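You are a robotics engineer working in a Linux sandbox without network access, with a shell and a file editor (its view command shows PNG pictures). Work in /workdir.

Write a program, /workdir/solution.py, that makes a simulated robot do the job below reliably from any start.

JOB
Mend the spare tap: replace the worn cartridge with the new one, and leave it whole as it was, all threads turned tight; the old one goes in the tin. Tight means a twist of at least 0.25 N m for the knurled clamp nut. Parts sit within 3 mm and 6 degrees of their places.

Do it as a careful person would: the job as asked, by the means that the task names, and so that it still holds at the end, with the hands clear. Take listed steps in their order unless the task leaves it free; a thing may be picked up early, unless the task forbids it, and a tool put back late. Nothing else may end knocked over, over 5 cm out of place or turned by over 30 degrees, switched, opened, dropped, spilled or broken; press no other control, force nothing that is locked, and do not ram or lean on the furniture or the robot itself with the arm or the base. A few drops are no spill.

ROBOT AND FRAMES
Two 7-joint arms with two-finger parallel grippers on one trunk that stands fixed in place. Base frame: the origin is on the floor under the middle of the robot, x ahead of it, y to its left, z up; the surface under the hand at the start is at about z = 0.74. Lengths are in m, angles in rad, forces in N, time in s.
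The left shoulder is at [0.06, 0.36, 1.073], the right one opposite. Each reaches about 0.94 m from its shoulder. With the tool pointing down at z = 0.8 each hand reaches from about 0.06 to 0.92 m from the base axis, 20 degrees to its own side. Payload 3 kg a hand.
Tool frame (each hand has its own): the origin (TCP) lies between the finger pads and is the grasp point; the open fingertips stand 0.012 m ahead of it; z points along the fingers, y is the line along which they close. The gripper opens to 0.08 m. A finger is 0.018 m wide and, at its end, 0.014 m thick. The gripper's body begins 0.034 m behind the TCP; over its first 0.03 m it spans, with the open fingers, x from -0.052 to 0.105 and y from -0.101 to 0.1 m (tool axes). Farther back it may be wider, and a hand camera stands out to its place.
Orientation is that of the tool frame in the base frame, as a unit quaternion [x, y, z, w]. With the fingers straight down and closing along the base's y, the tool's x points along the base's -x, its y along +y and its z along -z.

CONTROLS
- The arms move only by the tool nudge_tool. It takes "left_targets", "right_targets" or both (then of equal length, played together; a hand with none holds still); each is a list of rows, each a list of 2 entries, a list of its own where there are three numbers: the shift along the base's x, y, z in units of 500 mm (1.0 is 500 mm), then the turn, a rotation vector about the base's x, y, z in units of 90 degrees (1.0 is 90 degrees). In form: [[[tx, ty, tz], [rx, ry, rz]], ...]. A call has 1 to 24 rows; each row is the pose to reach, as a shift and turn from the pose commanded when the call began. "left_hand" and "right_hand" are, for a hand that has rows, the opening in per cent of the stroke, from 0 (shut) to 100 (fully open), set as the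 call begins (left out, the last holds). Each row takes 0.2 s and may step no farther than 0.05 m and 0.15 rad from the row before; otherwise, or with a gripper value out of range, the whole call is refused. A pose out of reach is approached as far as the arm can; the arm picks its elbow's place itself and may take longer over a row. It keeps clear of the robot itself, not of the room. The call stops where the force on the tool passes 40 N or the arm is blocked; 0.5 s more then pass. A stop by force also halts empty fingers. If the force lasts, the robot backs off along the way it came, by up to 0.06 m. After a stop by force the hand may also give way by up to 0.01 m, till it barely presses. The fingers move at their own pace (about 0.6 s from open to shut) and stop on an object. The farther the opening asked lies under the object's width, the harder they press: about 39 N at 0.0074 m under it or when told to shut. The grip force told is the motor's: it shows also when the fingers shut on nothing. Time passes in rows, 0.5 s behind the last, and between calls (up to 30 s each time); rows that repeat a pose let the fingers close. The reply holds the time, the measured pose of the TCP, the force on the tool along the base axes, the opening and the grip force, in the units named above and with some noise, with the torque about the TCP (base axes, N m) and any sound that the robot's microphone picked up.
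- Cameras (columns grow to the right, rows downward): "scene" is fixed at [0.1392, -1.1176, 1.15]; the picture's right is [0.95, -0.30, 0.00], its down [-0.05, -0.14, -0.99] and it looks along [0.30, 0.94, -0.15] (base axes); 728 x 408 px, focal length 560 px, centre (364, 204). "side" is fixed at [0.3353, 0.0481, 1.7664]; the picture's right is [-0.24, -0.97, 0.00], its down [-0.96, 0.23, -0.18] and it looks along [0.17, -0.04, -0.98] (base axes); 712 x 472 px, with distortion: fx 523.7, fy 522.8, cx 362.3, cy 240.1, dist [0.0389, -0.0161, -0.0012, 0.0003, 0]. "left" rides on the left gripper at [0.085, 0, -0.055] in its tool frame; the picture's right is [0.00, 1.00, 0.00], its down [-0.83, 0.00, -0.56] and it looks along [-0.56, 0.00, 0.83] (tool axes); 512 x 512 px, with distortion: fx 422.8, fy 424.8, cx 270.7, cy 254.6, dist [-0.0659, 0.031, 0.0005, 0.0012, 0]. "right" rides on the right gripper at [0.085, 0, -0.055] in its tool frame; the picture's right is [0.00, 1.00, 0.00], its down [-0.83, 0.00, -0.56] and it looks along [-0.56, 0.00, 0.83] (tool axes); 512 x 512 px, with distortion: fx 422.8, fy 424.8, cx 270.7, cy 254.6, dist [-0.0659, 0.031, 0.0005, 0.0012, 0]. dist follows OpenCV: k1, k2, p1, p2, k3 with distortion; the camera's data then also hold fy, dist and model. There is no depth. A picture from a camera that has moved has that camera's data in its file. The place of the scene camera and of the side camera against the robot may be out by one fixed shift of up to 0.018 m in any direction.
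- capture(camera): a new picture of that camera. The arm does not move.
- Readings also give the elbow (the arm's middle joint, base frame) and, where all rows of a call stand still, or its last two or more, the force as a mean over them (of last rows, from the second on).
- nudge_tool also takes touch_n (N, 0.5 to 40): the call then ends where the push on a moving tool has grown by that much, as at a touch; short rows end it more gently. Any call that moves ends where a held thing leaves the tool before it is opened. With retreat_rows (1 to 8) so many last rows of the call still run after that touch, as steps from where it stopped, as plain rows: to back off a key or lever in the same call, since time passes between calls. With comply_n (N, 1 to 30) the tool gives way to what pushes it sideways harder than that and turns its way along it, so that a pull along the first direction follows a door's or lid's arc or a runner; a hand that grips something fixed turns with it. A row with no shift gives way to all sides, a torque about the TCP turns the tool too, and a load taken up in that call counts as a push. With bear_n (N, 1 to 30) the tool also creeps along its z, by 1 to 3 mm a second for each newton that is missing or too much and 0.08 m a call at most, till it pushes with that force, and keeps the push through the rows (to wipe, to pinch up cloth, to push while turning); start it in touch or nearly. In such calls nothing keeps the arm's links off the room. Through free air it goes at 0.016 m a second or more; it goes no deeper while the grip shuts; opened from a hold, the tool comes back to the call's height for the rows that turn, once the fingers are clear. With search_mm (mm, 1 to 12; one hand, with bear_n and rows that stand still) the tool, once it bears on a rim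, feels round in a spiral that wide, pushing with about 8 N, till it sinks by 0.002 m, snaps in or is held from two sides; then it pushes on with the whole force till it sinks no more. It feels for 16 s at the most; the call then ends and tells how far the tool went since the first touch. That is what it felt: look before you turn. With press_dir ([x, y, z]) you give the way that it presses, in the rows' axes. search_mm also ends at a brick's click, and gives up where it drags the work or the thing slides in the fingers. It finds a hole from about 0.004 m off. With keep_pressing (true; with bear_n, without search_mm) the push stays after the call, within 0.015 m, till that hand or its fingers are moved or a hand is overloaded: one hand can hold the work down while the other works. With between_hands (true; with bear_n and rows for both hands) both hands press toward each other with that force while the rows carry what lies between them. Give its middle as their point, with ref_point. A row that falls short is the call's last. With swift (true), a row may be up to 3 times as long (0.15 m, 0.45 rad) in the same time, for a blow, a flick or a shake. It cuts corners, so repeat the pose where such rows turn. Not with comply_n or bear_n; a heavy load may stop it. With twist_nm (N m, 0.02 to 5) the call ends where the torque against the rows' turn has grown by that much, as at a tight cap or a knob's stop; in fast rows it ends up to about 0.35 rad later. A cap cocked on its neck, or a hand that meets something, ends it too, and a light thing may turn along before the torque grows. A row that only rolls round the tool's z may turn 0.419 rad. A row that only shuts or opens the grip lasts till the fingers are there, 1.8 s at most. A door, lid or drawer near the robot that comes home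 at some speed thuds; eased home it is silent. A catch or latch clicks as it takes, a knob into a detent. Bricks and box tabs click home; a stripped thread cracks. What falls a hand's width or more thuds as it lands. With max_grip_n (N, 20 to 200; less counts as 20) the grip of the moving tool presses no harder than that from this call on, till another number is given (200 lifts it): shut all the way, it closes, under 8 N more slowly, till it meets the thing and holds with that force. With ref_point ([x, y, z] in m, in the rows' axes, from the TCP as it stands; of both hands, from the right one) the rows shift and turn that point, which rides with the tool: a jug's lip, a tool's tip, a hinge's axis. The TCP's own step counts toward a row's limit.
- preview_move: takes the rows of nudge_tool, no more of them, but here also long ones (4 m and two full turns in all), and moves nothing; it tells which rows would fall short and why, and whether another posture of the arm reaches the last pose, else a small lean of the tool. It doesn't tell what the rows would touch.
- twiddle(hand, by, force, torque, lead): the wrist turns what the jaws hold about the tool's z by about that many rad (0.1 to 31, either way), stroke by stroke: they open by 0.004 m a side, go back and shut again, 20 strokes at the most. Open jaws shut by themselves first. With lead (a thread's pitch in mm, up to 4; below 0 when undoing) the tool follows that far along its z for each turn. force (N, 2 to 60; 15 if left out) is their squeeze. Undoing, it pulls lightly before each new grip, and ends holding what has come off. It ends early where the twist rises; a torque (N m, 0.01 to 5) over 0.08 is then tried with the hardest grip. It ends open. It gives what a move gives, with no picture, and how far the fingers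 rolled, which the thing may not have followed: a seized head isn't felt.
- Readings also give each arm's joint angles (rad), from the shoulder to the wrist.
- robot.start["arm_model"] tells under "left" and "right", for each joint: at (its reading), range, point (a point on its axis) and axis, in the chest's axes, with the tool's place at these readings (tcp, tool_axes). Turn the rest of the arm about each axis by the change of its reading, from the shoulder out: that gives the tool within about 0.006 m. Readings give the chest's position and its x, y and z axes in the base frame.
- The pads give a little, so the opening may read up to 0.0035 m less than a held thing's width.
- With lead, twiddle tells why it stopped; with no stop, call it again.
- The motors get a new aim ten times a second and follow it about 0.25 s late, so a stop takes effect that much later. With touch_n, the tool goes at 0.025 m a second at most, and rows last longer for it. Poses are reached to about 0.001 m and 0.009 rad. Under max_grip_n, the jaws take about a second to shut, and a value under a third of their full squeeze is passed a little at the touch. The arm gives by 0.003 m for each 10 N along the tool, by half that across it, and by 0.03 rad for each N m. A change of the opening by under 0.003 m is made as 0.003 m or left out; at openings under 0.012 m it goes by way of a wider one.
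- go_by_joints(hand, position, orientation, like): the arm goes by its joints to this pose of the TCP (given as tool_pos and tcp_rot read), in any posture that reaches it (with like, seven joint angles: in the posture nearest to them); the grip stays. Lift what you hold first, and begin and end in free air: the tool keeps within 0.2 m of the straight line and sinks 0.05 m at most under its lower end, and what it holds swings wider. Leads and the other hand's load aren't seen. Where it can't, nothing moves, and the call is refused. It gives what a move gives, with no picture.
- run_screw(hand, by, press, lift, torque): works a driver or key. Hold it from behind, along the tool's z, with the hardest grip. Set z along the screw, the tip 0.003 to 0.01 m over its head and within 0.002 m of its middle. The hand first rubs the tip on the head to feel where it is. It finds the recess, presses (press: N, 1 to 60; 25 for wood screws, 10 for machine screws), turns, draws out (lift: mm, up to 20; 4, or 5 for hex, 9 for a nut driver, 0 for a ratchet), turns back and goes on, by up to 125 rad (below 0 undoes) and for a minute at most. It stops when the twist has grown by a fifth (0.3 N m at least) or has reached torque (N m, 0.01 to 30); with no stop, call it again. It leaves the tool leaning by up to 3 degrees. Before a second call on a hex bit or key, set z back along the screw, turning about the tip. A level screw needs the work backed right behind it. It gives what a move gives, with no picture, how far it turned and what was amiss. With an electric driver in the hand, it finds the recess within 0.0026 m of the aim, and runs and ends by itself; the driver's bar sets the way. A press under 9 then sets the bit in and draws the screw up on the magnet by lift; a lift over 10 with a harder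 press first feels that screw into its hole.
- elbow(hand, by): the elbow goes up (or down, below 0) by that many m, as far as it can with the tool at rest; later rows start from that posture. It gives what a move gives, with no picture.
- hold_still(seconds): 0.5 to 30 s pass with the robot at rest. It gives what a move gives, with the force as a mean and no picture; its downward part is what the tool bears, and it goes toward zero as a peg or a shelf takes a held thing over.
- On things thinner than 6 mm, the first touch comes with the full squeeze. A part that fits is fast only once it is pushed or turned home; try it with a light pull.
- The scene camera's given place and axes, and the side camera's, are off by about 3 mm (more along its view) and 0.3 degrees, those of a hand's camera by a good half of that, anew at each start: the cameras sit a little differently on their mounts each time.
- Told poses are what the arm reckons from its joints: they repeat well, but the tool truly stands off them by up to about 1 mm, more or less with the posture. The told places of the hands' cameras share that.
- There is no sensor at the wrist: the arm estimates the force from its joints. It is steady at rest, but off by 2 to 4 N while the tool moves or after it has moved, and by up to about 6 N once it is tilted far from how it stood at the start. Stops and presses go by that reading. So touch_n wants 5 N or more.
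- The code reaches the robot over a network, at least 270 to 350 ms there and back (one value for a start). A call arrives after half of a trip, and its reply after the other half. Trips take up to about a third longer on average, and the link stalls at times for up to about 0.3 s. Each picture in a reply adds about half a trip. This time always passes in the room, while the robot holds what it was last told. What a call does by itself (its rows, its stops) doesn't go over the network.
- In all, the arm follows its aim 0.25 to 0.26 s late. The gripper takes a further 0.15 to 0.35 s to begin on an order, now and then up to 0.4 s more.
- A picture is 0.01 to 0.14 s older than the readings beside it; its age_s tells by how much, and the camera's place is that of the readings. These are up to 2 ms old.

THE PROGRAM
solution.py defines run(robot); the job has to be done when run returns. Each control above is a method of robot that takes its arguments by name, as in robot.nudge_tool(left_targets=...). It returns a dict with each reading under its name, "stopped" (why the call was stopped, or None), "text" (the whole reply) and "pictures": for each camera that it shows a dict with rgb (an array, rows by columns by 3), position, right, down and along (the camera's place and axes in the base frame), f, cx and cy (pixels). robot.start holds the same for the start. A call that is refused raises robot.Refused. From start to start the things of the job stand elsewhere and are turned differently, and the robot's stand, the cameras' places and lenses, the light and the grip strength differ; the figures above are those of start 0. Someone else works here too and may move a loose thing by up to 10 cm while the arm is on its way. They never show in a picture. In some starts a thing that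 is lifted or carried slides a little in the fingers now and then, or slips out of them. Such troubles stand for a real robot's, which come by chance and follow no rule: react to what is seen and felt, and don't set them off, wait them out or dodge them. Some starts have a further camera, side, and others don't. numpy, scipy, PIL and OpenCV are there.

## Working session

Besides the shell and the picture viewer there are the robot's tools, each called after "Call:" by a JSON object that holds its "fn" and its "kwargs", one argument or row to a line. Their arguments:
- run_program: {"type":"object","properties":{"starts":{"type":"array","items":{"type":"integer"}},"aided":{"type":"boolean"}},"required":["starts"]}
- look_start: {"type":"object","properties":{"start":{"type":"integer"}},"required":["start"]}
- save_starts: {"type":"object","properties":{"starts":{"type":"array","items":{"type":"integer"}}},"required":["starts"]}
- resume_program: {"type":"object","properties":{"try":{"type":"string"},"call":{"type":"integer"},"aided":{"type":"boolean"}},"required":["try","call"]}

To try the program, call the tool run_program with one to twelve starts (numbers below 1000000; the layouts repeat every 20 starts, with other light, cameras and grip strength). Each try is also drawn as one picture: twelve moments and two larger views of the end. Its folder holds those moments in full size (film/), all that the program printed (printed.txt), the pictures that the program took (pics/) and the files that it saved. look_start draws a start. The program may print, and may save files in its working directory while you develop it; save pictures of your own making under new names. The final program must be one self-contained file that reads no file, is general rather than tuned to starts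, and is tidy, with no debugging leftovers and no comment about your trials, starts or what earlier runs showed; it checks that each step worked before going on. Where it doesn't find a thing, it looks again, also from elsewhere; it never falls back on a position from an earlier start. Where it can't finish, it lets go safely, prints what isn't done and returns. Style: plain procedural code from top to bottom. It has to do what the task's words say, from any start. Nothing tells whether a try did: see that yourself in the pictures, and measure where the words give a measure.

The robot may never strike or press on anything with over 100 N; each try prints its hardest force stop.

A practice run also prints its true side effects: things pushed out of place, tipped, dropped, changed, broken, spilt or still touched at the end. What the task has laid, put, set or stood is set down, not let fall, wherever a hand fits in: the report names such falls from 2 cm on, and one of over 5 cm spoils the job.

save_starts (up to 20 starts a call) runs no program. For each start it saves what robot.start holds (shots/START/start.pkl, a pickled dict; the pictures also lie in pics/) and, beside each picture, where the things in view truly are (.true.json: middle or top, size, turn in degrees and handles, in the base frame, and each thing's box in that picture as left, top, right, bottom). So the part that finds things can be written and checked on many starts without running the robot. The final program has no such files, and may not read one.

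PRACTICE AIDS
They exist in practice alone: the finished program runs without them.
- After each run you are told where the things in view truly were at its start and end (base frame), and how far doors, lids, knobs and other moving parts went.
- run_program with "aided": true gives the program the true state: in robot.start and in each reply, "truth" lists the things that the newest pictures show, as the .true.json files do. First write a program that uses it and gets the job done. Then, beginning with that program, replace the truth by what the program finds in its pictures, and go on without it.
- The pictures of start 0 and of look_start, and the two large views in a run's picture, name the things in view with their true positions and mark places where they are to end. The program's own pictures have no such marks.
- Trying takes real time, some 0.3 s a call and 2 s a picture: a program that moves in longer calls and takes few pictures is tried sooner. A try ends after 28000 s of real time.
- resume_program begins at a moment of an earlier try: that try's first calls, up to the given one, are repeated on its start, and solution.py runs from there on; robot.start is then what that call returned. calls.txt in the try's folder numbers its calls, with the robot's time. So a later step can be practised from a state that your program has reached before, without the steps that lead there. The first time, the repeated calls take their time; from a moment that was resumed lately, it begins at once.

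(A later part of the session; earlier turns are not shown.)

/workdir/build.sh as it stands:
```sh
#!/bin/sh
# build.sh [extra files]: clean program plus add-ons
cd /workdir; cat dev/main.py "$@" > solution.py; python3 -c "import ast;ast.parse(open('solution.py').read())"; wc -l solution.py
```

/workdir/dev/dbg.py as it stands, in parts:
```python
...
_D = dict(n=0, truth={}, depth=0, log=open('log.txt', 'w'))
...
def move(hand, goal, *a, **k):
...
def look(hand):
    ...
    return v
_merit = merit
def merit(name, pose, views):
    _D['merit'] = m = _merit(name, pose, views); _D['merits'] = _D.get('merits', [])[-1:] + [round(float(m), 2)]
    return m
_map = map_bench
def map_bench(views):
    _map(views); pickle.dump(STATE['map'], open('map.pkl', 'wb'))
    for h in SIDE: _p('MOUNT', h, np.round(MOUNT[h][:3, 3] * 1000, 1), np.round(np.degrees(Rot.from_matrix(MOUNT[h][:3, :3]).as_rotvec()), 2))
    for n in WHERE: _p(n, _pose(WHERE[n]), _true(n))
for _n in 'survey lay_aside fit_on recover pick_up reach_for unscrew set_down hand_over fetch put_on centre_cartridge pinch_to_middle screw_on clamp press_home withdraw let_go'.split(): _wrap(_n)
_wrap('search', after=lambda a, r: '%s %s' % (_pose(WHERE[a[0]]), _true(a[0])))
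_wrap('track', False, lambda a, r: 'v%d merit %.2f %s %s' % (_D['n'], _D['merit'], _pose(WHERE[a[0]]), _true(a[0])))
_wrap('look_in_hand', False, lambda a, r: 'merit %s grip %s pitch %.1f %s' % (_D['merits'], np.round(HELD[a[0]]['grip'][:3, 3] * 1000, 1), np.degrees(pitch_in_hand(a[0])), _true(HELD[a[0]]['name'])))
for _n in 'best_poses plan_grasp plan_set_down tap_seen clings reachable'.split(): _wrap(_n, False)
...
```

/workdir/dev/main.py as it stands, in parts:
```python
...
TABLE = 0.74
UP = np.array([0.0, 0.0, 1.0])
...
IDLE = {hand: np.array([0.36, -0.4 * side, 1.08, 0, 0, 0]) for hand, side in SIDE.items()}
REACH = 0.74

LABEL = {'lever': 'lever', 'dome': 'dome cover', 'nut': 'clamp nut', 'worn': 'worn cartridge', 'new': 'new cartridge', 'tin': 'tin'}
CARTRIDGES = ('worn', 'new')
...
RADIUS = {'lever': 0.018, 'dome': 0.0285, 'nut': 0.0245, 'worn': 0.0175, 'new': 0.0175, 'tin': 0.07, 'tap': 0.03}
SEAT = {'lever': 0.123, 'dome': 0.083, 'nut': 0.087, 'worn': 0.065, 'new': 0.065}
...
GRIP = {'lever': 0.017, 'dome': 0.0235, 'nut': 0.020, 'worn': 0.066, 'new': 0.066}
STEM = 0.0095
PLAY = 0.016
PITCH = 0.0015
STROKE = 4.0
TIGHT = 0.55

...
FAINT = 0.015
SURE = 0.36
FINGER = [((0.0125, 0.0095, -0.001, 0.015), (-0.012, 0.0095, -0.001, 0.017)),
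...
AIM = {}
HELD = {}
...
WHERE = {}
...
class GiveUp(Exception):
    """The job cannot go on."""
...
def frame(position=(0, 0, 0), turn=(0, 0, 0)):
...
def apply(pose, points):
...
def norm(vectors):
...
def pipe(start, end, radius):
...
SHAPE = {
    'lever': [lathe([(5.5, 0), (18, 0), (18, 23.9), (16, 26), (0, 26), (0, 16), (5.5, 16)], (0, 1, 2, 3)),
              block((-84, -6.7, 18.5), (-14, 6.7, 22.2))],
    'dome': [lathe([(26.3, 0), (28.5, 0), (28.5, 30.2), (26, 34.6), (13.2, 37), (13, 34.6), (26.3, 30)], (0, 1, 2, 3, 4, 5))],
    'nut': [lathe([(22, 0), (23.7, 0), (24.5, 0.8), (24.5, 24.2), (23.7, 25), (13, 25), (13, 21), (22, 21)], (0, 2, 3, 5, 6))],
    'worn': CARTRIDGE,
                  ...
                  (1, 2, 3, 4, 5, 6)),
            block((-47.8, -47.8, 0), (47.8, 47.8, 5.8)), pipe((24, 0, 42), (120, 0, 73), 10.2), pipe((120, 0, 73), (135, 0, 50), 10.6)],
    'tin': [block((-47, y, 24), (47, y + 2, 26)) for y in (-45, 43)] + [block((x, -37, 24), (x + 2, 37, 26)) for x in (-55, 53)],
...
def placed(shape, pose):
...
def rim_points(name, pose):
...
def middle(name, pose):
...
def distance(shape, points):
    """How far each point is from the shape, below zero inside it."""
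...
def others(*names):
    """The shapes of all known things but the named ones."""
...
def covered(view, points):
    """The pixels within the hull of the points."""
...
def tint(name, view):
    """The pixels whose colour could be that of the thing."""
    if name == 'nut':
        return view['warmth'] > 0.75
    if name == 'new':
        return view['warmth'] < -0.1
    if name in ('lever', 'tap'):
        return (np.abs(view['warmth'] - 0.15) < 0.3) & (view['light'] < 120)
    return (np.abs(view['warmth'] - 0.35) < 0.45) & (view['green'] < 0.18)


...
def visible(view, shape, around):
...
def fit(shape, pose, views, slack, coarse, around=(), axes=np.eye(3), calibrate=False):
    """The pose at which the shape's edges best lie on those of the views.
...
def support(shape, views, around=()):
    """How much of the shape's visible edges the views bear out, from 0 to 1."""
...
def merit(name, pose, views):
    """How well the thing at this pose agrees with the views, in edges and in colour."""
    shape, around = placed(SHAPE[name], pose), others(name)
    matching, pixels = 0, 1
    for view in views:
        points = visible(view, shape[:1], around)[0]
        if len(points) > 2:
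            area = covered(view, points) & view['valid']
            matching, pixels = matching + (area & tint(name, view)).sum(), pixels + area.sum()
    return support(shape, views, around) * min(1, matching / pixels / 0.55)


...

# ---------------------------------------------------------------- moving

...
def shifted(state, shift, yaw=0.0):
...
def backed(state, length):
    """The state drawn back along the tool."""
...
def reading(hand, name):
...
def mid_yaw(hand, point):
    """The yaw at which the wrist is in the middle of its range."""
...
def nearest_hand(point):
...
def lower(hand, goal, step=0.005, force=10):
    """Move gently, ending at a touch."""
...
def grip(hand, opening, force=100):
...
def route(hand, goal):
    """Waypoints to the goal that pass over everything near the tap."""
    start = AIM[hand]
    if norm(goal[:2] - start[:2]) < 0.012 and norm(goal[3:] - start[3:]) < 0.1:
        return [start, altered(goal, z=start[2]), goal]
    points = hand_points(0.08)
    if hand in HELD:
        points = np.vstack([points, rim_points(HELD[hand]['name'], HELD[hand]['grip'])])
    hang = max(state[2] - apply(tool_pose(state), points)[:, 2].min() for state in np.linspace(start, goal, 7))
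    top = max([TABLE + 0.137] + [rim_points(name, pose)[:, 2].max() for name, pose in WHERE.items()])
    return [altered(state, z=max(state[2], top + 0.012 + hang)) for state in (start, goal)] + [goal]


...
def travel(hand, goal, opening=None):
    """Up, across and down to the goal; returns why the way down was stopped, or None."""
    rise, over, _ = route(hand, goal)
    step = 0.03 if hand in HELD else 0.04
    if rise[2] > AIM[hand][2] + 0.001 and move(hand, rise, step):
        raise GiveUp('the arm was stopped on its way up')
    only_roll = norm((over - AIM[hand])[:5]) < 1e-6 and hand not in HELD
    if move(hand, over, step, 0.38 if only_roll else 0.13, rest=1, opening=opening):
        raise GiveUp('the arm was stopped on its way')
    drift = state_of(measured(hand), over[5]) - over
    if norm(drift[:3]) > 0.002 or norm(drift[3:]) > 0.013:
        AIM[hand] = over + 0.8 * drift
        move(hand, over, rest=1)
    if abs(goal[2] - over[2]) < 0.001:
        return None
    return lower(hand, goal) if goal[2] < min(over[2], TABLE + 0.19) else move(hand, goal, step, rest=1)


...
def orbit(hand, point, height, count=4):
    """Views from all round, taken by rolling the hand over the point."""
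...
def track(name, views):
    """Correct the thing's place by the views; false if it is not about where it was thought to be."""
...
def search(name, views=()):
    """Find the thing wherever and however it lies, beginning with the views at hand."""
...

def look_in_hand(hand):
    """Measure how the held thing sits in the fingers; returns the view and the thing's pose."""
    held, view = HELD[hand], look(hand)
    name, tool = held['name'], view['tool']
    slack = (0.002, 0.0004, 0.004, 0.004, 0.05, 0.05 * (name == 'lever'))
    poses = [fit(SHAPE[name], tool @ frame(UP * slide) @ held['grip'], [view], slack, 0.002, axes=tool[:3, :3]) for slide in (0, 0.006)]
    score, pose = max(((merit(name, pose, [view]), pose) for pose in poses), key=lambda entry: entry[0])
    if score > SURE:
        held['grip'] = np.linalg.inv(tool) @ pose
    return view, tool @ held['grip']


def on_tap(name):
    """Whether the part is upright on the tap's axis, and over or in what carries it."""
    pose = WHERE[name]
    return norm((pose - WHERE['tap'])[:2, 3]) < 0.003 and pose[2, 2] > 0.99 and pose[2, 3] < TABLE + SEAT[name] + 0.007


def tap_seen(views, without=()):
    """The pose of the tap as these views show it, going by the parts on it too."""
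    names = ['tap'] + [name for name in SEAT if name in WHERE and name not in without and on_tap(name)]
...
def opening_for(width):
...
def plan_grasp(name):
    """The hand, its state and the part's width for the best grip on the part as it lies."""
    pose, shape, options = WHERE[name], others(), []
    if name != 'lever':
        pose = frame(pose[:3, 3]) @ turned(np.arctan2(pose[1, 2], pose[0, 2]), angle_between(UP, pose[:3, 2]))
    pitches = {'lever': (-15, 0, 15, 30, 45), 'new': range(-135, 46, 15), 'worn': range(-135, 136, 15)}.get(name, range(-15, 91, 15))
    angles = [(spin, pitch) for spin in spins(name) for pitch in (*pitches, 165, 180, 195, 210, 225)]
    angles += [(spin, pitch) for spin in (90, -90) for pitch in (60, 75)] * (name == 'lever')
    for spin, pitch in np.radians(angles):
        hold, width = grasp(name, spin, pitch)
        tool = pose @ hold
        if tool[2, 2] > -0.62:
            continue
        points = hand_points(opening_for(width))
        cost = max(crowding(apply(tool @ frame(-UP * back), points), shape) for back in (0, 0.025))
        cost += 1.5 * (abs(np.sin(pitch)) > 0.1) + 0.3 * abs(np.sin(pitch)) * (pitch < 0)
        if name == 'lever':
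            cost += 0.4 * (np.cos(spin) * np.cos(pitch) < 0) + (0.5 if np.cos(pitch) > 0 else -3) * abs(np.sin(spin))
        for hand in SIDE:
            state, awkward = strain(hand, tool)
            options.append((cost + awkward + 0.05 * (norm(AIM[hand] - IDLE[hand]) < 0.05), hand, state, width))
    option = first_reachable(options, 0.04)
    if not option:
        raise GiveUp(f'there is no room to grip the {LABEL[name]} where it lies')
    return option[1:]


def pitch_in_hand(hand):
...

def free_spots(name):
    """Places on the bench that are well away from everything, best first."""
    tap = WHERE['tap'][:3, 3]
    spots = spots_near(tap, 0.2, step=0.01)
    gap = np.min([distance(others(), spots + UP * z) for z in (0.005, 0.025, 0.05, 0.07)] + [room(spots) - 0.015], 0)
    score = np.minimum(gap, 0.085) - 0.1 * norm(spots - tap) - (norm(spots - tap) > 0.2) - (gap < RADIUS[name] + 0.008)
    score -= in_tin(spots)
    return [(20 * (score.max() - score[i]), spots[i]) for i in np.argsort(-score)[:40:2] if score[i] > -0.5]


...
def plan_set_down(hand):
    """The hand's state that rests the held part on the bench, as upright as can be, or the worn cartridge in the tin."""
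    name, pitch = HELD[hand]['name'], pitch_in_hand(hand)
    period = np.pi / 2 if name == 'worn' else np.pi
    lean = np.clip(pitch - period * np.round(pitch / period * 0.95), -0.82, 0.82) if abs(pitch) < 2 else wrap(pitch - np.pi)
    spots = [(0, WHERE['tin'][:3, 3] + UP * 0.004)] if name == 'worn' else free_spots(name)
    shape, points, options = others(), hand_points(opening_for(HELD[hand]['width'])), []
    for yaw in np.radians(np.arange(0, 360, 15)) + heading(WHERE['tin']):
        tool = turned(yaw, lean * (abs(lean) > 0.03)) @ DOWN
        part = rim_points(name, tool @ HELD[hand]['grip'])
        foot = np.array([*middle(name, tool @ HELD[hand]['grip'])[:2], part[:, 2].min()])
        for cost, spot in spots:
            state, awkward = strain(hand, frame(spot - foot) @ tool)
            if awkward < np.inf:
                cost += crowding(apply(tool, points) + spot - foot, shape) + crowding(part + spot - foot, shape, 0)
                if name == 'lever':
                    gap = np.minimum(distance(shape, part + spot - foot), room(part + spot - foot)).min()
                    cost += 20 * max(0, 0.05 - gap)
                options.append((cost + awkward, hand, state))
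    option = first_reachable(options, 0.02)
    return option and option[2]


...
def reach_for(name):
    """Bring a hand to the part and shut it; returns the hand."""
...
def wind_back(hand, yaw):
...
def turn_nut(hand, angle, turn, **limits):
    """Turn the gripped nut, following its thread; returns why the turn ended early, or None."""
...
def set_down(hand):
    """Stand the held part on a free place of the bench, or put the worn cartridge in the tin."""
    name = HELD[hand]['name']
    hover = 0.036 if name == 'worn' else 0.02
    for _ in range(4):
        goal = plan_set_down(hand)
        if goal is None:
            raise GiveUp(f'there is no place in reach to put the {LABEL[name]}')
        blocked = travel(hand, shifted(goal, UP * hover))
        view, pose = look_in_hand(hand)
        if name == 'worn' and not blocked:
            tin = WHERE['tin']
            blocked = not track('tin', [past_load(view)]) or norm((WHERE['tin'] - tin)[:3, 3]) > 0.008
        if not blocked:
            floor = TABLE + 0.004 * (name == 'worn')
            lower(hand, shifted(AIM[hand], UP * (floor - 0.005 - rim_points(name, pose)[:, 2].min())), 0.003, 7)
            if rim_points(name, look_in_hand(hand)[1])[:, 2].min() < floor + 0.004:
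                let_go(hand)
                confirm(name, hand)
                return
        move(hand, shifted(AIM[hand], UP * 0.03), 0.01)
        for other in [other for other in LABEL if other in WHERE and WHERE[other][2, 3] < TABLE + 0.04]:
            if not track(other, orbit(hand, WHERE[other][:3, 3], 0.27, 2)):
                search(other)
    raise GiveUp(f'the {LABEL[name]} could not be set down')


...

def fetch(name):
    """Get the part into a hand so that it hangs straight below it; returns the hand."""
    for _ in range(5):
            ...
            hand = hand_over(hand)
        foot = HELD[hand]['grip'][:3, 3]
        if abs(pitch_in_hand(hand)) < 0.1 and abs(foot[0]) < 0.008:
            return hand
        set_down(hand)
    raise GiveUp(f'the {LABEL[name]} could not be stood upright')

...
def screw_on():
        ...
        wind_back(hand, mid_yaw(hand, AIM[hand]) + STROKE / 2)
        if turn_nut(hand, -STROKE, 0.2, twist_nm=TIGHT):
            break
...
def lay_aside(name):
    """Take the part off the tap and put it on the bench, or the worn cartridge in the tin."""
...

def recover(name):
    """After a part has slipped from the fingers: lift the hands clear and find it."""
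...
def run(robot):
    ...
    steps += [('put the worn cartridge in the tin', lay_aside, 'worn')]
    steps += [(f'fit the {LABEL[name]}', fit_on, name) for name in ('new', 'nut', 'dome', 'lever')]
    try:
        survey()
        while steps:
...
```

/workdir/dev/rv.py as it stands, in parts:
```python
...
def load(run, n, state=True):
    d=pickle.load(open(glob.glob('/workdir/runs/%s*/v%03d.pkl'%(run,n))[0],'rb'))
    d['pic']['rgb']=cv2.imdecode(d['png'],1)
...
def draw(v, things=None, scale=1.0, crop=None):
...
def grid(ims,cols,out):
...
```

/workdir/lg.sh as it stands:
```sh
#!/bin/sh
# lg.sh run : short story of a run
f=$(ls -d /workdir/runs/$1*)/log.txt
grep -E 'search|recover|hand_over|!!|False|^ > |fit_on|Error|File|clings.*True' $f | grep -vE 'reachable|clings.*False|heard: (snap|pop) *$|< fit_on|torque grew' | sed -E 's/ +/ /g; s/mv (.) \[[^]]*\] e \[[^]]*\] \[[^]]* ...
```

View /tmp/o.png

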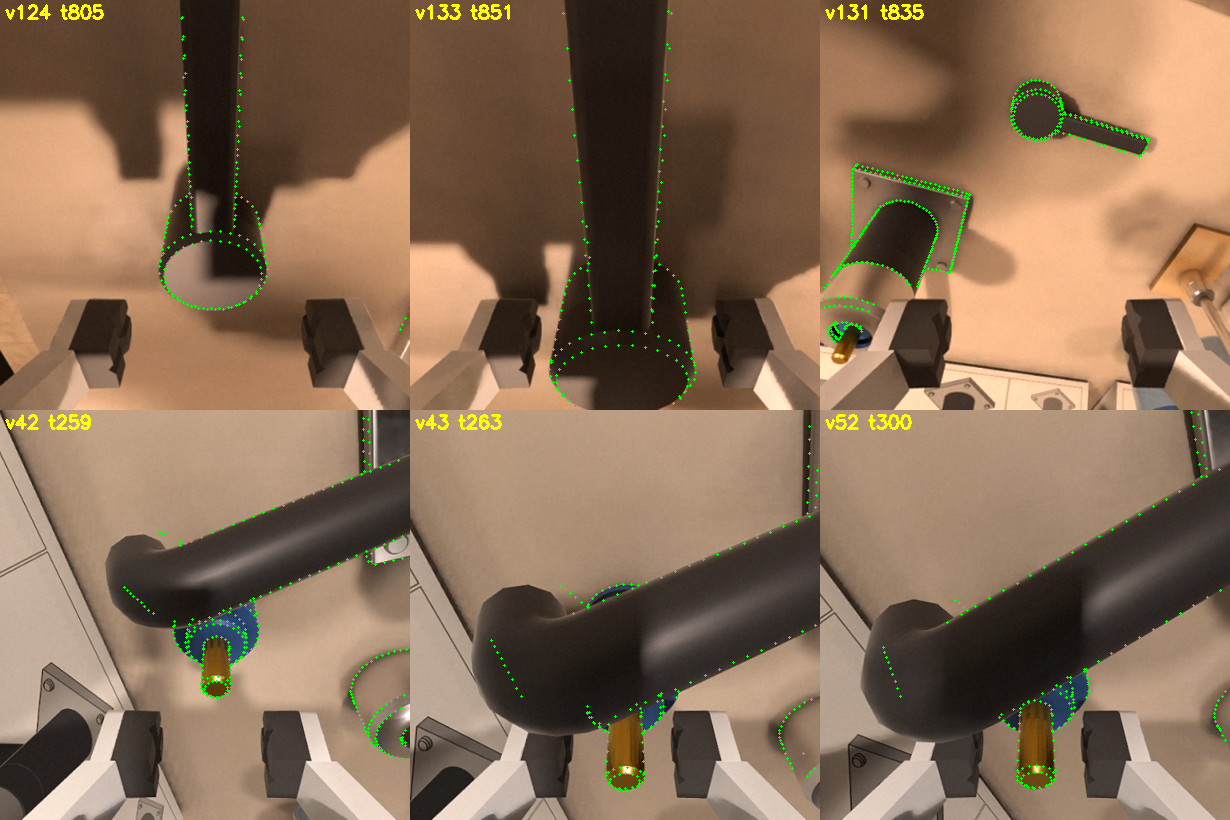

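```bash
cd /workdir; cat > /tmp/t2.py <<'E'
import sys,re,os; sys.path.insert(0,'/workdir/dev')
from rv import *
from main import *
rng=np.random.default_rng(0)
pos={};neg={};col={}
for d in sorted(glob.glob('/workdir/runs/02[45]_*')):
    run=os.path.basename(d)+'/'; run=run[:-1]
    L=open(d+'/log.txt').read()
    ref={}
    for n in range(3,17):
        v=load(run,n); ref.setdefault(v['hand'],[]).append(np.median(v['warmth'][v['valid']>0]))
    print(run,{h:np.round(np.percentile(r,[0,50,100]),2) for h,r in ref.items()})
    seen=set()
    for name,ok,n in re.findall(r'track (\w+) -> (\w+) v(\d+)',L)[1:34]:
        if name=='tin' : continue
        v=load(run,int(n))
        if name not in WHERE: continue
        slack=(0.004, 0.004, 0.0002, 0.002, 0.002, 0.1 if name=='lever' else 0)
        p=fit(SHAPE[name],WHERE[name],[v],slack,0.003,others(name)); s=support(placed(SHAPE[name],p),[v],others(name))
        pos.setdefault(name,[]).append(s)
        if s>0.45:
            pts=visible(v,placed(SHAPE[name],p)[:1],others(name))[0]; area=(covered(v,pts)&v['valid'])>0
            r=np.median(ref[v['hand']])
            col.setdefault(name,[]).append([np.median(v['warmth'][area])-r,np.median(v['warmth'][area])-np.median(v['warmth'][v['valid']>0]),np.median(v['light'][area]),np.median(v['green'][area])-np.median(v['green'][v['valid']>0])])
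        a=rng.uniform(0,6.28); q=frame(np.array([np.cos(a),np.sin(a),0])*rng.uniform(0.015,0.06))@WHERE[name]
        q=fit(SHAPE[name],q,[v],slack,0.003,others(name))
        if norm((q-p)[:3,3])>0.004: neg.setdefault(name,[]).append(support(placed(SHAPE[name],q),[v],others(name)))
for k in pos: print(k,len(pos[k]),'pos',np.round(np.sort(pos[k])[:9],2),'neg',np.round(np.sort(neg[k])[-6:],2)); print('   warmth rel ref, rel view, light, green',np.round(np.percentile(col[k],[0,5,50,95,100],axis=0).T,2).tolist())
E
sed -i "s#/workdir/runs/%s\*/#/workdir/runs/%s/#g" dev/rv.py; time python3 /tmp/t2.py
```

```text
024_start4 {'right': array([0.22, 0.24, 0.25]), 'left': array([0.22, 0.24, 0.25])}
024_start5 {'left': array([0.15, 0.26, 0.27]), 'right': array([0.16, 0.25, 0.27])}
024_start6 {'left': array([0.3 , 0.31, 0.33]), 'right': array([0.33, 0.35, 0.37])}
024_start8 {'right': array([0.26, 0.27, 0.29]), 'left': array([0.22, 0.24, 0.25])}
025_start21 {'left': array([0.24, 0.33, 0.34]), 'right': array([0.23, 0.28, 0.3 ])}
025_start22 {'right': array([0.3 , 0.33, 0.35]), 'left': array([0.53, 0.56, 0.58])}
025_start23 {'right': array([0.26, 0.28, 0.3 ]), 'left': array([0.23, 0.25, 0.27])}
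025_start27 {'right': array([0.31, 0.34, 0.36]), 'left': array([0.34, 0.38, 0.39])}
025_start29 {'right': array([0.25, 0.28, 0.3 ]), 'left': array([0.26, 0.28, 0.31])}
025_start30 {'right': array([0.23, 0.27, 0.29]), 'left': array([0.27, 0.3 , 0.33])}
025_start31 {'right': array([0.36, 0.38, 0.4 ]), 'left': array([0.2 , 0.23, 0.24])}
025_start32 {'right': array([0.26, 0.28, 0.3 ]), 'left': array([0.2 , 0.27, 0.27])}
025_start33 {'right': array([0.19, 0.25, 0.27]), 'left': array([0.17, 0.22, 0.23])}
025_start34 {'left': array([0.32, 0.33, 0.34]), 'right': array([0.29, 0.32, 0.33])}
lever 67 pos [0.02 0.06 0.49 0.49 0.5  0.53 0.54 0.55 0.55] neg [0.19 0.2  0.21 0.21 0.24 0.28]
   warmth rel ref, rel view, light, green [[-0.17, -0.15, -0.1, -0.02, 0.01], [-0.2, -0.18, -0.11, -0.05, -0.04], [10.27, 19.24, 32.68, 57.2, 103.68], [-0.03, -0.02, -0.02, -0.01, -0.0]]
dome 69 pos [0.52 0.54 0.54 0.54 0.55 0.55 0.55 0.55 0.56] neg [0.15 0.16 0.17 0.18 0.18 0.2 ]
   warmth rel ref, rel view, light, green [[-0.04, -0.01, 0.03, 0.06, 0.09], [-0.12, -0.07, -0.01, 0.02, 0.03], [34.21, 50.75, 77.88, 104.36, 111.7], [-0.01, -0.01, -0.0, 0.0, 0.0]]
nut 125 pos [0.03 0.56 0.56 0.56 0.57 0.58 0.58 0.58 0.58] neg [0.16 0.16 0.17 0.17 0.18 0.2 ]
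   warmth rel ref, rel view, light, green [[1.02, 1.09, 1.15, 1.29, 1.33], [0.97, 1.04, 1.12, 1.21, 1.25], [28.46, 39.12, 57.58, 76.6, 82.9], [0.31, 0.32, 0.35, 0.38, 0.4]]
worn 42 pos [0.49 0.49 0.51 0.52 0.52 0.52 0.53 0.54 0.54] neg [0.14 0.14 0.15 0.15 0.16 0.21]
   warmth rel ref, rel view, light, green [[0.09, 0.1, 0.17, 0.21, 0.24], [0.06, 0.07, 0.15, 0.2, 0.22], [28.8, 39.69, 62.51, 100.43, 123.29], [0.03, 0.03, 0.04, 0.05, 0.06]]
new 47 pos [0.46 0.47 0.48 0.48 0.49 0.5  0.51 0.54 0.55] neg [0.13 0.14 0.14 0.14 0.15 0.17]
   warmth rel ref, rel view, light, green [[-0.91, -0.9, -0.63, 0.04, 0.08], [-0.95, -0.93, -0.66, 0.01, 0.04], [33.1, 38.89, 55.02, 66.83, 72.06], [-0.05, -0.05, -0.02, 0.0, 0.01]]
real	0m57.141s
user	0m56.808s
sys	0m2.119s
```

```bash
cd /workdir; cat > /tmp/t3.py <<'E'
import sys,re,os; sys.path.insert(0,'/workdir/dev')
from rv import *
from main import *
SHAPE['tap'][2:]=[pipe((24, 0, 42), (131, 0, 76.5), 10.2), pipe((126, 0, 82), (142, 0, 50), 10.6)]
ims=[]
for run,n in (('025_start34',42),('025_start34',52),('025_start34',8),('025_start34',4),('025_start34',5),('025_start34',11)):
    v=load(run,n); load(run,42); ims.append(draw(v,[('tap',WHERE['tap'])],scale=0.8))
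grid(ims,3,'/tmp/o.png')
E
python3 /tmp/t3.py
```

```text
(no output)
```

View /tmp/o.png

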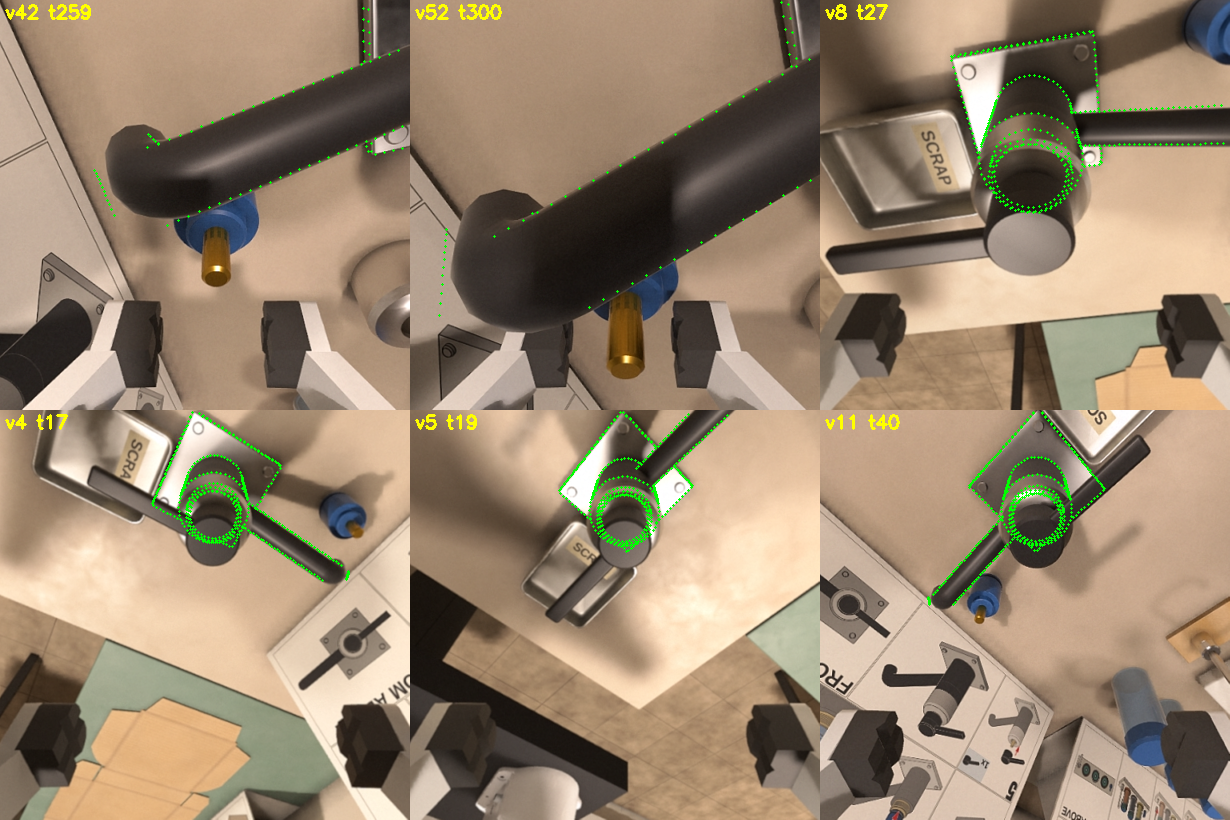

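```bash
cd /workdir; python3 - <<'E'
s=open('dev/main.py').read()
def rep(a,b,n=1):
    global s
    assert s.count(a)==n,(a,s.count(a))
    s=s.replace(a,b)
rep("pipe((24, 0, 42), (120, 0, 73), 10.2), pipe((120, 0, 73), (135, 0, 50), 10.6)","pipe((24, 0, 42), (130, 0, 76), 10.2), pipe((134, 0, 78), (135, 0, 50), 10.6)")
rep("SURE = 0.36","SURE = 0.34")
rep('''    """The pixels whose colour could be that of the thing."""
    if name == 'nut':
        return view['warmth'] > 0.75
    if name == 'new':
        return view['warmth'] < -0.1
    if name in ('lever', 'tap'):
        return (np.abs(view['warmth'] - 0.15) < 0.3) & (view['light'] < 120)
    return (np.abs(view['warmth'] - 0.35) < 0.45) & (view['green'] < 0.18)
''','''    """The pixels whose colour, against that of the bench, could be the thing's."""
    warmth, green = (view[layer] - np.median(view[layer][::8, ::8]) for layer in ('warmth', 'green'))
    if name == 'nut':
        return warmth > 0.5
    if name == 'new':
        return warmth < -0.35
    if name in ('lever', 'tap'):
        return (np.abs(warmth + 0.1) < 0.3) & (view['light'] < 130)
    return (np.abs(warmth - 0.07) < 0.45) & (green < 0.17)
''')
rep('''def merit(name, pose, views):
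    """How well the thing at this pose agrees with the views, in edges and in colour."""
    shape, around = placed(SHAPE[name], pose), others(name)
    matching, pixels = 0, 1
    for view in views:
        points = visible(view, shape[:1], around)[0]
''','''def evidence(name, pose, views):
    return support(placed(SHAPE[name], pose), views, others(name))


def merit(name, pose, views):
    """How well the thing at this pose agrees with the views, in edges and in colour."""
    matching, pixels = 0, 1
    for view in views:
        points = visible(view, placed(SHAPE[name][:1], pose), others(name))[0]
''')
rep("    return support(shape, views, around) * min(1, matching / pixels / 0.55)","    return evidence(name, pose, views) * min(1, matching / pixels / 0.5)")
head,tail=s.split("# ---------------------------------------------------------------- moving")
tail=tail.replace("merit(","evidence(")
s=head+"# ---------------------------------------------------------------- moving"+tail
rep('''        points = np.vstack([points, rim_points(HELD[hand]['name'], HELD[hand]['grip'])])
''','''        points = np.vstack([points, rim_points(HELD[hand]['name'], frame(UP * SLIDE) @ HELD[hand]['grip'])])
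''')
rep("PLAY = 0.016\n","PLAY = 0.016\nSLIDE = 0.015\n")
rep('''    rise, over, _ = route(hand, goal)
    step = 0.03 if hand in HELD else 0.04
    if rise[2] > AIM[hand][2] + 0.001 and move(hand, rise, step):
        raise GiveUp('the arm was stopped on its way up')
    only_roll = norm((over - AIM[hand])[:5]) < 1e-6 and hand not in HELD
    if move(hand, over, step, 0.38 if only_roll else 0.13, rest=1, opening=opening):
        raise GiveUp('the arm was stopped on its way')
''','''    step = 0.03 if hand in HELD else 0.04
    for higher in (0, 0.03, 0.06):
        rise, over = (shifted(state, UP * higher) for state in route(hand, goal)[:2])
        if rise[2] > AIM[hand][2] + 0.001 and move(hand, rise, step):
            continue
        only_roll = norm((over - AIM[hand])[:5]) < 1e-6 and hand not in HELD
        if not move(hand, over, step, 0.38 if only_roll else 0.13, rest=1, opening=opening):
            break
    else:
        raise GiveUp('the arm was stopped on its way')
''')
a=s.index("def look_in_hand(hand):"); b=s.index("def on_tap(name):")
s=s[:a]+'''def look_in_hand(hand):
    """Measure how the held thing sits in the fingers, where it may have slid or swung; returns the view and its pose."""
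    held, view = HELD[hand], look(hand)
    name, tool = held['name'], view['tool']
    slack = (0.002, 0.0004, 0.004, 0.004, 0.07, 0.05 * (name == 'lever'))
    found = []
    for swings in ([0], [-0.2, 0.2], [-0.6, -0.4, 0.4, 0.6]):
        for guess in [frame(UP * slide, (0, pitch, 0)) for slide in (0, 0.005, 0.01, 0.015) for pitch in swings]:
            pose = fit(SHAPE[name], tool @ guess @ held['grip'], [view], slack, 0.002, axes=tool[:3, :3])
            found.append((evidence(name, pose, [view]), pose))
        score, pose = max(found, key=lambda entry: entry[0])
        if score > 0.44:
            break
    held['seen'] = score > SURE
    if held['seen']:
        held['grip'] = np.linalg.inv(tool) @ pose
    return view, tool @ held['grip']


'''+s[b:]
rep('''        cost += 1.5 * (abs(np.sin(pitch)) > 0.1) + 0.3 * abs(np.sin(pitch)) * (pitch < 0)
''','''        cost += 1.5 * (abs(np.sin(pitch)) > 0.1) + 0.3 * abs(np.sin(pitch)) * (pitch < 0)
        sight = np.linspace(apply(tool, EYE), middle(name, pose), 20)
        cost += 0.8 * np.clip(1 - distance(others(name), sight[:15]).min() / 0.015, 0, 1)
''')
rep("REACH = 0.74\n","REACH = 0.74\nEYE = np.array([0.085, 0, -0.055])\n")
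rep('''def free_spots(name):
    """Places on the bench that are well away from everything, best first."""''','''def free_spots(name, near):
    """Places on the bench that are well away from everything, best first."""''')
rep("0.1 * norm(spots - tap) - (norm","0.1 * norm((spots - near)[:, :2]) - (norm")
rep("else free_spots(name)","else free_spots(name, AIM[hand][:3])")
rep('''            lower(hand, shifted(AIM[hand], UP * (floor - 0.005 - rim_points(name, pose)[:, 2].min())), 0.003, 7)
            if rim_points(name, look_in_hand(hand)[1])[:, 2].min() < floor + 0.004:
''','''            touched = lower(hand, shifted(AIM[hand], UP * (floor - 0.005 - rim_points(name, pose)[:, 2].min())), 0.003, 7)
            pose = look_in_hand(hand)[1]
            if rim_points(name, pose)[:, 2].min() < floor + 0.004 or touched and not HELD[hand]['seen']:
''')
rep('''        foot = HELD[hand]['grip'][:3, 3]
        if abs(pitch_in_hand(hand)) < 0.1 and abs(foot[0]) < 0.008:
            return hand
''','''        if hangs_well(hand):
            return hand
''')
rep('''def fetch(name):''','''def hangs_well(hand):
    """Whether the held part was seen to hang straight below the hand, and deep enough in its fingers."""
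    held = HELD[hand]
    aside, _, below = held['grip'][:3, 3]
    return held['seen'] and abs(pitch_in_hand(hand)) < 0.1 and abs(aside) < 0.008 and below < GRIP[held['name']] + 0.01


def fetch(name):''')
rep('''"""Get the part into a hand so that it hangs straight below it; returns the hand."""''','''"""Get the part into a hand so that it hangs well; returns the hand."""''')
rep('''            view, pose = look_in_hand(hand)
            miss = (tap_seen''','''            view, pose = look_in_hand(hand)
            if not held['seen'] or pose[2, 2] < np.cos(0.08):
                return False
            miss = (tap_seen''')
rep('''        if turn_nut(hand, -STROKE, 0.2, twist_nm=TIGHT):''','''        nearly_down = WHERE['nut'][2, 3] < TABLE + SEAT['nut'] + 0.0013
        if turn_nut(hand, -STROKE, 0.08 if nearly_down else 0.2, twist_nm=TIGHT):''')
rep('''def recover(name):''','''def check_tin(name):
    """See that the worn cartridge is still in the tin, and put it back if not."""
    place = WHERE['tin'][:3, 3]
    views = orbit(nearest_hand(place), place, 0.22, 3)
    for thing in ('tin', name):
        if not track(thing, views):
            search(thing)
    lay_aside(name)


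def recover(name):''')
rep('''for name in ('new', 'nut', 'dome', 'lever')]
''','''for name in ('new', 'nut', 'dome', 'lever')]
    steps += [('see that the worn cartridge is in the tin', check_tin, 'worn')]
''')
open('dev/main.py','w').write(s)
d=open('dev/dbg.py').read()
d=d.replace("""_merit = merit
def merit(name, pose, views):
    _D['merit'] = m = _merit(name, pose, views); _D['merits'] = _D.get('merits', [])[-1:] + [round(float(m), 2)]""","""_merit = evidence
def evidence(name, pose, views):
    _D['merit'] = m = _merit(name, pose, views); _D['merits'] = _D.get('merits', [])[-3:] + [round(float(m), 2)]""")
d=d.replace("'merit %s grip %s pitch %.1f %s' % (_D['merits'],","'seen %s merit %s grip %s pitch %.1f %s' % (HELD[a[0]]['seen'], _D['merits'],")
d=d.replace("lay_aside fit_on","lay_aside check_tin fit_on")
open('dev/dbg.py','w').write(d)
E
./build.sh dev/dbg.py; for s in 21 27 29 30 31 32 33; do echo "== $s"; ./lg.sh 025_start$s 170 30 | grep -v '^ > [lfsw][aiu][ytr][_vh]' ; done
```

```text
1436 solution.py
== 21
 < screw_on -> False 
 < clamp -> False 
 > search nut t=525
 < search -> None [ 0.5826 -0.0497 0.8263] tilt 0.0 yaw -0.0 TRUE [0.583, -0.05, 0.839] foot 0.827 tilt 0 yaw -21.0 cpu 2.5
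 < screw_on -> False cpu 1.4
 < clamp -> False cpu 1.4
 > search nut t=726
 < search -> None [ 0.5825 -0.0498 0.8264] tilt 0.0 yaw 0.0 TRUE [0.583, -0.05, 0.839] foot 0.827 tilt 0 yaw -1.0 cpu 2.2
== 27
 = track lever -> False v100 merit 0.06 [0.4427 0.1896 0.7399] tilt 0.0 yaw -44.1 TRUE [0.485, 0.178, 0.753] foot 0.740 tilt 0 yaw -50.0 
 > search lever t=736
 < search -> None [0.5059 0.1524 0.74 ] tilt 0.0 yaw -50.0 TRUE [0.485, 0.178, 0.753] foot 0.740 tilt 0 yaw -50.0 cpu 18.8
== 29
 mv l F [-0.8, -0.6, -2.3] Tz -0.15 w 0.0 j7 -0.223 !! stopped in row 9 (left hand): the held thing left the tool; the commanded pose is now the measured one
 !! Dropped in pick_up: new
 !! Dropped in fetch: new
 > recover new t=284
 > search new t=288
 < search -> None [0.5083 0.2067 0.7396] tilt 0.0 yaw -0.0 TRUE [0.508, 0.205, 0.776] foot 0.740 tilt 0 yaw 202.0 cpu 2.8
 < recover -> None cpu 2.8
 mv l F [-0.8, -0.6, -1.1] Tz -0.11 w 0.0512 j7 0.016 !! stopped in row 8 (left hand): the held thing left the tool; the commanded pose is now the measured one
 !! Dropped in pick_up: dome
 !! Dropped in fetch: dome
 > recover dome t=1004
 > search dome t=1008
 < search -> None [0.351 0.0935 0.74 ] tilt 0.0 yaw 0.0 TRUE [0.351, 0.092, 0.759] foot 0.740 tilt 0 yaw -3.0 cpu 3.4
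 < recover -> None cpu 3.4
== 30
== 31
== 32
 = track nut -> False v74 merit 0.00 [0.6452 0.1499 0.7401] tilt 0.1 yaw -37.6 TRUE [0.565, 0.165, 0.753] foot 0.740 tilt 0 yaw 27.0 
 > search nut t=513
 < search -> None [0.5654 0.1654 0.74 ] tilt 0.0 yaw 0.1 TRUE [0.565, 0.165, 0.753] foot 0.740 tilt 0 yaw 27.0 cpu 2.3
== 33
 < screw_on -> False cpu 1.0
 < clamp -> False cpu 1.0
 > search nut t=552
 < search -> None [0.4829 0.1008 0.8262] tilt 0.0 yaw 0.0 TRUE [0.483, 0.1, 0.839] foot 0.827 tilt 0 yaw -44.0 cpu 2.3
```

```bash
cd /workdir; for s in 21 33; do echo == $s; grep -B14 'screw_on -> False' runs/025_start$s/log.txt | grep -E 'Tz' | sed -E 's/^ *mv (.) \[[^]]* ([-0-9.]+) *\] e (\[[^]]*\]) \[[^]]*\]/\1 \2 \3/' | cut -c1-130 | grep -E 'w 0.04|w 0.06' | head -20 | grep -B8 -A0 -m1 'w 0.06'; done; for s in 21 23 27 29 30 31 32 33; do echo == $s; grep -E 'cartridge_offset|> pinch' runs/025_start$s/log.txt | sed -E 's/.*> pinch.*/|/; s/.*offset \[v[0-9]+, v.*off (\[[^]]*\]|None).*/O\1/; s/.*lat ([-0-9.None]+).*/\1/' | tr -s ' ' | tr '\n' ' '; echo; done
```

```text
== 21
r 3.5449 [ 0.1  2.  -0.1] F [-0.4, 2.7, 0.1] Tz 0.19 w 0.0484 j7 -2.445
r -0.4551 [ 0.6  2.  -0.2] F [0.4, 3.1, -0.8] Tz 0.17 w 0.0484 j7 1.162
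r -0.4551 [ 0.5  0.8 -0.1] F [0.0, 0.0, 0.3] Tz 0.17 w 0.0613 j7 1.161
== 33
l -2.993 [-0.4 -0.1 -0.1] F [-0.6, 0.6, -0.2] Tz 0.28 w 0.0486 j7 -1.85
l -3.033 [-0.1 -0.1 -0.1] F [-1.1, 0.0, 0.3] Tz 0.31 w 0.049 j7 -1.887
l -3.073 [-0.1 -0.1  0. ] F [0.5, -0.4, 0.0] Tz 0.52 w 0.049 j7 -1.923
l -3.113 [-0.3 -0.2  0. ] F [0.5, 0.0, -0.3] Tz 0.41 w 0.0494 j7 -1.962
l -3.153 [-0.5 -0.2 -0.1] F [-1.8, -1.1, -0.8] Tz 0.34 w 0.0494 j7 -1.998
l -3.193 [-0.5 -0.2 -0.1] F [-2.9, 0.6, -0.7] Tz 0.23 w 0.049 j7 -2.039
l -3.233 [-0.6  0.1 -0.1] F [-2.2, -0.5, -0.3] Tz 0.11 w 0.049 j7 -2.075
l -3.233 [-0.5  0.  -0.1] F [-1.3, 0.8, 0.6] Tz -0.06 w 0.065 j7 -2.08
== 21
O[-0.82 0.05] | 0.64 0.43 0.28 -0.11 | 0.65 0.46 -0.13 O[ 0.09 -0.23] O[ 0.03 -0.13] 
== 23
O[ 0.65 -0.44] | 0.19 -0.0 | 0.57 0.41 -0.19 -0.02 O[-0.01 0.03] 
== 27
O[-0.2 -0.3] | -0.28 -0.3 0.5 -0.41 -0.34 0.61 | -0.18 0.24 0.0 O[-0.44 -0.36] | -0.47 -0.49 -0.17 -0.05 | -0.05 O[-0.09 -0.03] O[-0.09 -0.14] 
== 29
O[0.14 0.59] | 0.44 0.36 0.75 0.5 -0.33 0.15 | -0.4 -0.38 -0.29 0.14 0.11 O[-0.52 -0.61] | -0.83 0.91 0.1 | 0.19 -0.4 -0.74 -0.32 0.52 0.35 O[-0.33 0.58] | 0.06 | -0.62 -0.59 -0.65 0.51 0.38 -0.02 O[ 0.16 -0.02] 
== 30
O[ 0.36 -0.12] | 0.12 | 0.21 0.24 0.11 O[0.23 0.04] O[0.22 0.16] 
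== 31
O[-0.34 0.38] | -0.04 | -0.54 -0.69 0.04 O[ 0.16 -0.1 ] O[ 0.08 -0.15] 
== 32
O[0.12 0.69] | 0.5 0.46 -0.07 | -0.48 0.3 0.48 0.37 0.35 -0.36 O[-0.24 0.2 ] | -0.07 | -0.31 0.28 -0.06 O[-0.02 -0.04] O[-0.1 0.08] 
== 33
O[ 0.46 -0.45] | 0.01 | 0.56 -0.53 -0.46 0.27 -0.07 O[-0. -0.07] O[-0.02 -0.09] 
```

```bash
cd /workdir; for f in runs/02[45]_*/log.txt; do echo -n "$(echo $f | cut -c6-16): "; awk '/> screw_on/,/< screw_on/' $f | awk '/< reach_for/{p=1} /tap_seen/{p=0} /< screw_on/{print "END",$4} p' | sed -E 's/^ *mv . \[[^]]* ([-0-9.]+) *\] e .*Tz ([-0-9.]+) w ([0-9.]+) j7 [-0-9.]+ *(!!)?.*/\1 \2 \3 \4/' | awk '/END/{printf " => %s || ",$2; next} $3>0.064&&!o{printf "open %s",$2; o=1} $3<0.055{ if(o){o=0}; d=$1-last; if(d<-0.5) printf "%s[%.1f]%s ",$2,-d,$4; else if(d<-0.01) printf "%s ",$2} {last=$1}' | cut -c1-420; echo; done; grep -h grasp_force runs/025_start21/calls.txt | head -3
```

```text
024_start4/: 0.36[1.0] 0.2[4.0] 0.22[4.0] 0.16[4.0] 0.18[4.0] 0.04[3.5]!! 0.95 open 0.18 => True || reach_for 0.23[0.9] 0.14[2.0]!! 1.02 open 0.34 => True || reach_for 0.23[0.9] 0.05[1.9]!! 0.85 open 0.1 => True || 

024_start5/: 0.17[1.0] -0.01[4.0] 0.18[4.0] 0.13[4.0] -0.05[4.0] -0.48[3.4]!! 0.45 0.81 open 0.16 => True || 

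024_start6/: 0.03[4.0] 0.19[4.0] 0.2[4.0] 0.06[4.0] -0.35[3.2]!! 0.23 0.58 open -0.02 => True || 

024_start8/: 0.01[1.0] 0.11[4.0] 0.04[4.0] -0.07[4.0] -0.21[4.0] 0.02[3.3]!! 0.58 open -0.04 => True || 

025_start21: 0.03[4.0] 0.3[4.0] 0.0[4.0] 0.17[4.0] 0.36[3.4]!! 0.56 open 0.31 => False || reach_for[3.5]right 0.09[4.0] 0.2[4.0] 0.02[4.0] 0.19[4.0] -0.07[3.4]!! 0.55 0.46 0.26 0.31 0.39 0.15 0.31 0.23 open 0.09 => False || reach_for[3.5]right 0.08[4.0] 0.16[4.0] 0.11[4.0] 0.22[4.0] 0.2[4.0]!! 0.63 open 0.19 => True || 

025_start22: 0.02[1.0] 0.22[4.0] 0.01[4.0] -0.02[4.0] -0.04[4.0] 0.09[3.2]!! 0.49 0.19 0.15 0.65 open 0.18 => True || reach_for 0.07[0.9] -0.89[1.9]!! -0.09 0.73 open 0.13 => True || 0.27[0.9] 0.32[1.9]!! 0.93 open 0.24 => True || 0.16[0.9] -0.22[1.8]!! 0.56 open 0.02 => True || 

025_start23: 
025_start27: -0.05[1.0] -0.1[4.0] -0.07[4.0] 0.05[4.0] 0.09[4.0] -0.67[3.3]!! 0.07 0.4 0.26 0.51 0.5 0.31 0.15 0.39 open 0.06 => True || 

025_start29: 0.19[1.0] 0.06[4.0] 0.0[4.0] 0.09[4.0] -0.05[4.0] -0.36[3.4]!! 0.14 0.88 open 0.05 => True || 

025_start30: -0.05[4.0] 0.11[4.0] 0.19[4.0] 0.17[4.0] -0.56[3.3]!! 0.59 open 0.08 => True || 

025_start31: 0.07[1.0] 0.09[4.0] -0.02[4.0] -0.08[4.0] -0.01[4.0] -0.51[3.2]!! 0.48 0.58 open -0.05 => True || 

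025_start32: 0.06[4.0] 0.22[4.0] 0.22[4.0] 0.09[4.0] 0.1[3.2]!! -0.3 -0.24 0.33 0.54 0.16 0.52 0.39 1.09 open 0.06 => True || 

025_start33: -0.15[1.0] -0.15[4.0] -0.21[4.0] -0.26[4.0] -0.12[4.0] 0.04[3.4]!! 0.18 0.28 0.31 0.52 0.41 0.34 0.23 0.11 open -0.06 => False || reach_for 0.0[1.0] -0.09[4.0] -0.16[4.0] -0.12[4.0] -0.08[4.0] -0.34[3.2]!! 0.05 0.03 0.03 -0.01 0.11 0.46 0.33 0.27 open -0.09 => True || 

025_start34: 
```

```bash
cd /workdir; cat > dev/ed.py <<'E'
class Ed:
    def __init__(s,f='/workdir/dev/main.py'): s.f=f; s.s=open(f).read()
    def rep(s,a,b,n=1):
        assert s.s.count(a)==n,(a,s.s.count(a)); s.s=s.s.replace(a,b)
    def fn(s,name,text):
        a=s.s.index('\ndef %s('%name)+1; b=s.s.index('\n\n\n',a) if '\n\n\n' in s.s[a:] else len(s.s)-1
        s.s=s.s[:a]+text.strip('\n')+s.s[b:] if text else s.s[:a]+s.s[b+3:]
    def save(s): open(s.f,'w').write(s.s)
E
python3 - <<'E'
import sys; sys.path.insert(0,'/workdir/dev')
from ed import Ed
e=Ed()
e.fn('screw_on','''
def tighten(hand):
    """Twist the nut on in small steps, gripping anew where the pads slip; whether it was felt to bear the twist."""
    for _ in range(5):
        wind_back(hand, mid_yaw(hand, AIM[hand]))
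        twists = [0]
        while len(twists) < 9 and max(twists) < 1.5 * TIGHT:
            turn_nut(hand, -0.04, 0.02, rest=3)
            twists.append(reading(hand, 'ft_torque')[2])
        grip(hand, opening_for(2 * RADIUS['nut']))
        if max(twists) - reading(hand, 'ft_torque')[2] > TIGHT:
            return True
    return False


def screw_on():
    """Turn the nut down its thread till it is tight; whether it is, and seated."""
    hand = reach_for('nut')
    move(hand, shifted(AIM[hand], -UP * 0.0015))
    for _ in range(9):
        wind_back(hand, mid_yaw(hand, AIM[hand]) + STROKE / 2)
        nearly_down = WHERE['nut'][2, 3] < TABLE + SEAT['nut'] + 0.0013
        if turn_nut(hand, -STROKE, 0.08 if nearly_down else 0.2, twist_nm=TIGHT):
            break
    tight = tighten(hand)
    move(hand, backed(AIM[hand], 0.045), 0.01)
    views = orbit(hand, WHERE['tap'][:3, 3], 0.165, 3)
    tap = tap_seen(views, ('nut',))
    pose = fit(SHAPE['nut'], WHERE['nut'], views, (0.001, 0.001, 0.003, 0.03, 0.03, 0), 0.002, others('nut'))
    height = (pose - tap)[2, 3]
    WHERE['nut'] = WHERE['tap'] @ frame(UP * height)
    return tight and evidence('nut', pose, views) > SURE and height < SEAT['nut'] + 0.0015
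''')
e.rep("TIGHT = 0.55","TIGHT = 0.45")
e.save()
d=Ed('/workdir/dev/dbg.py'); d.rep("pinch_to_middle screw_on","pinch_to_middle tighten screw_on"); d.save()
E
./build.sh dev/dbg.py
```

```text
1444 solution.py
```

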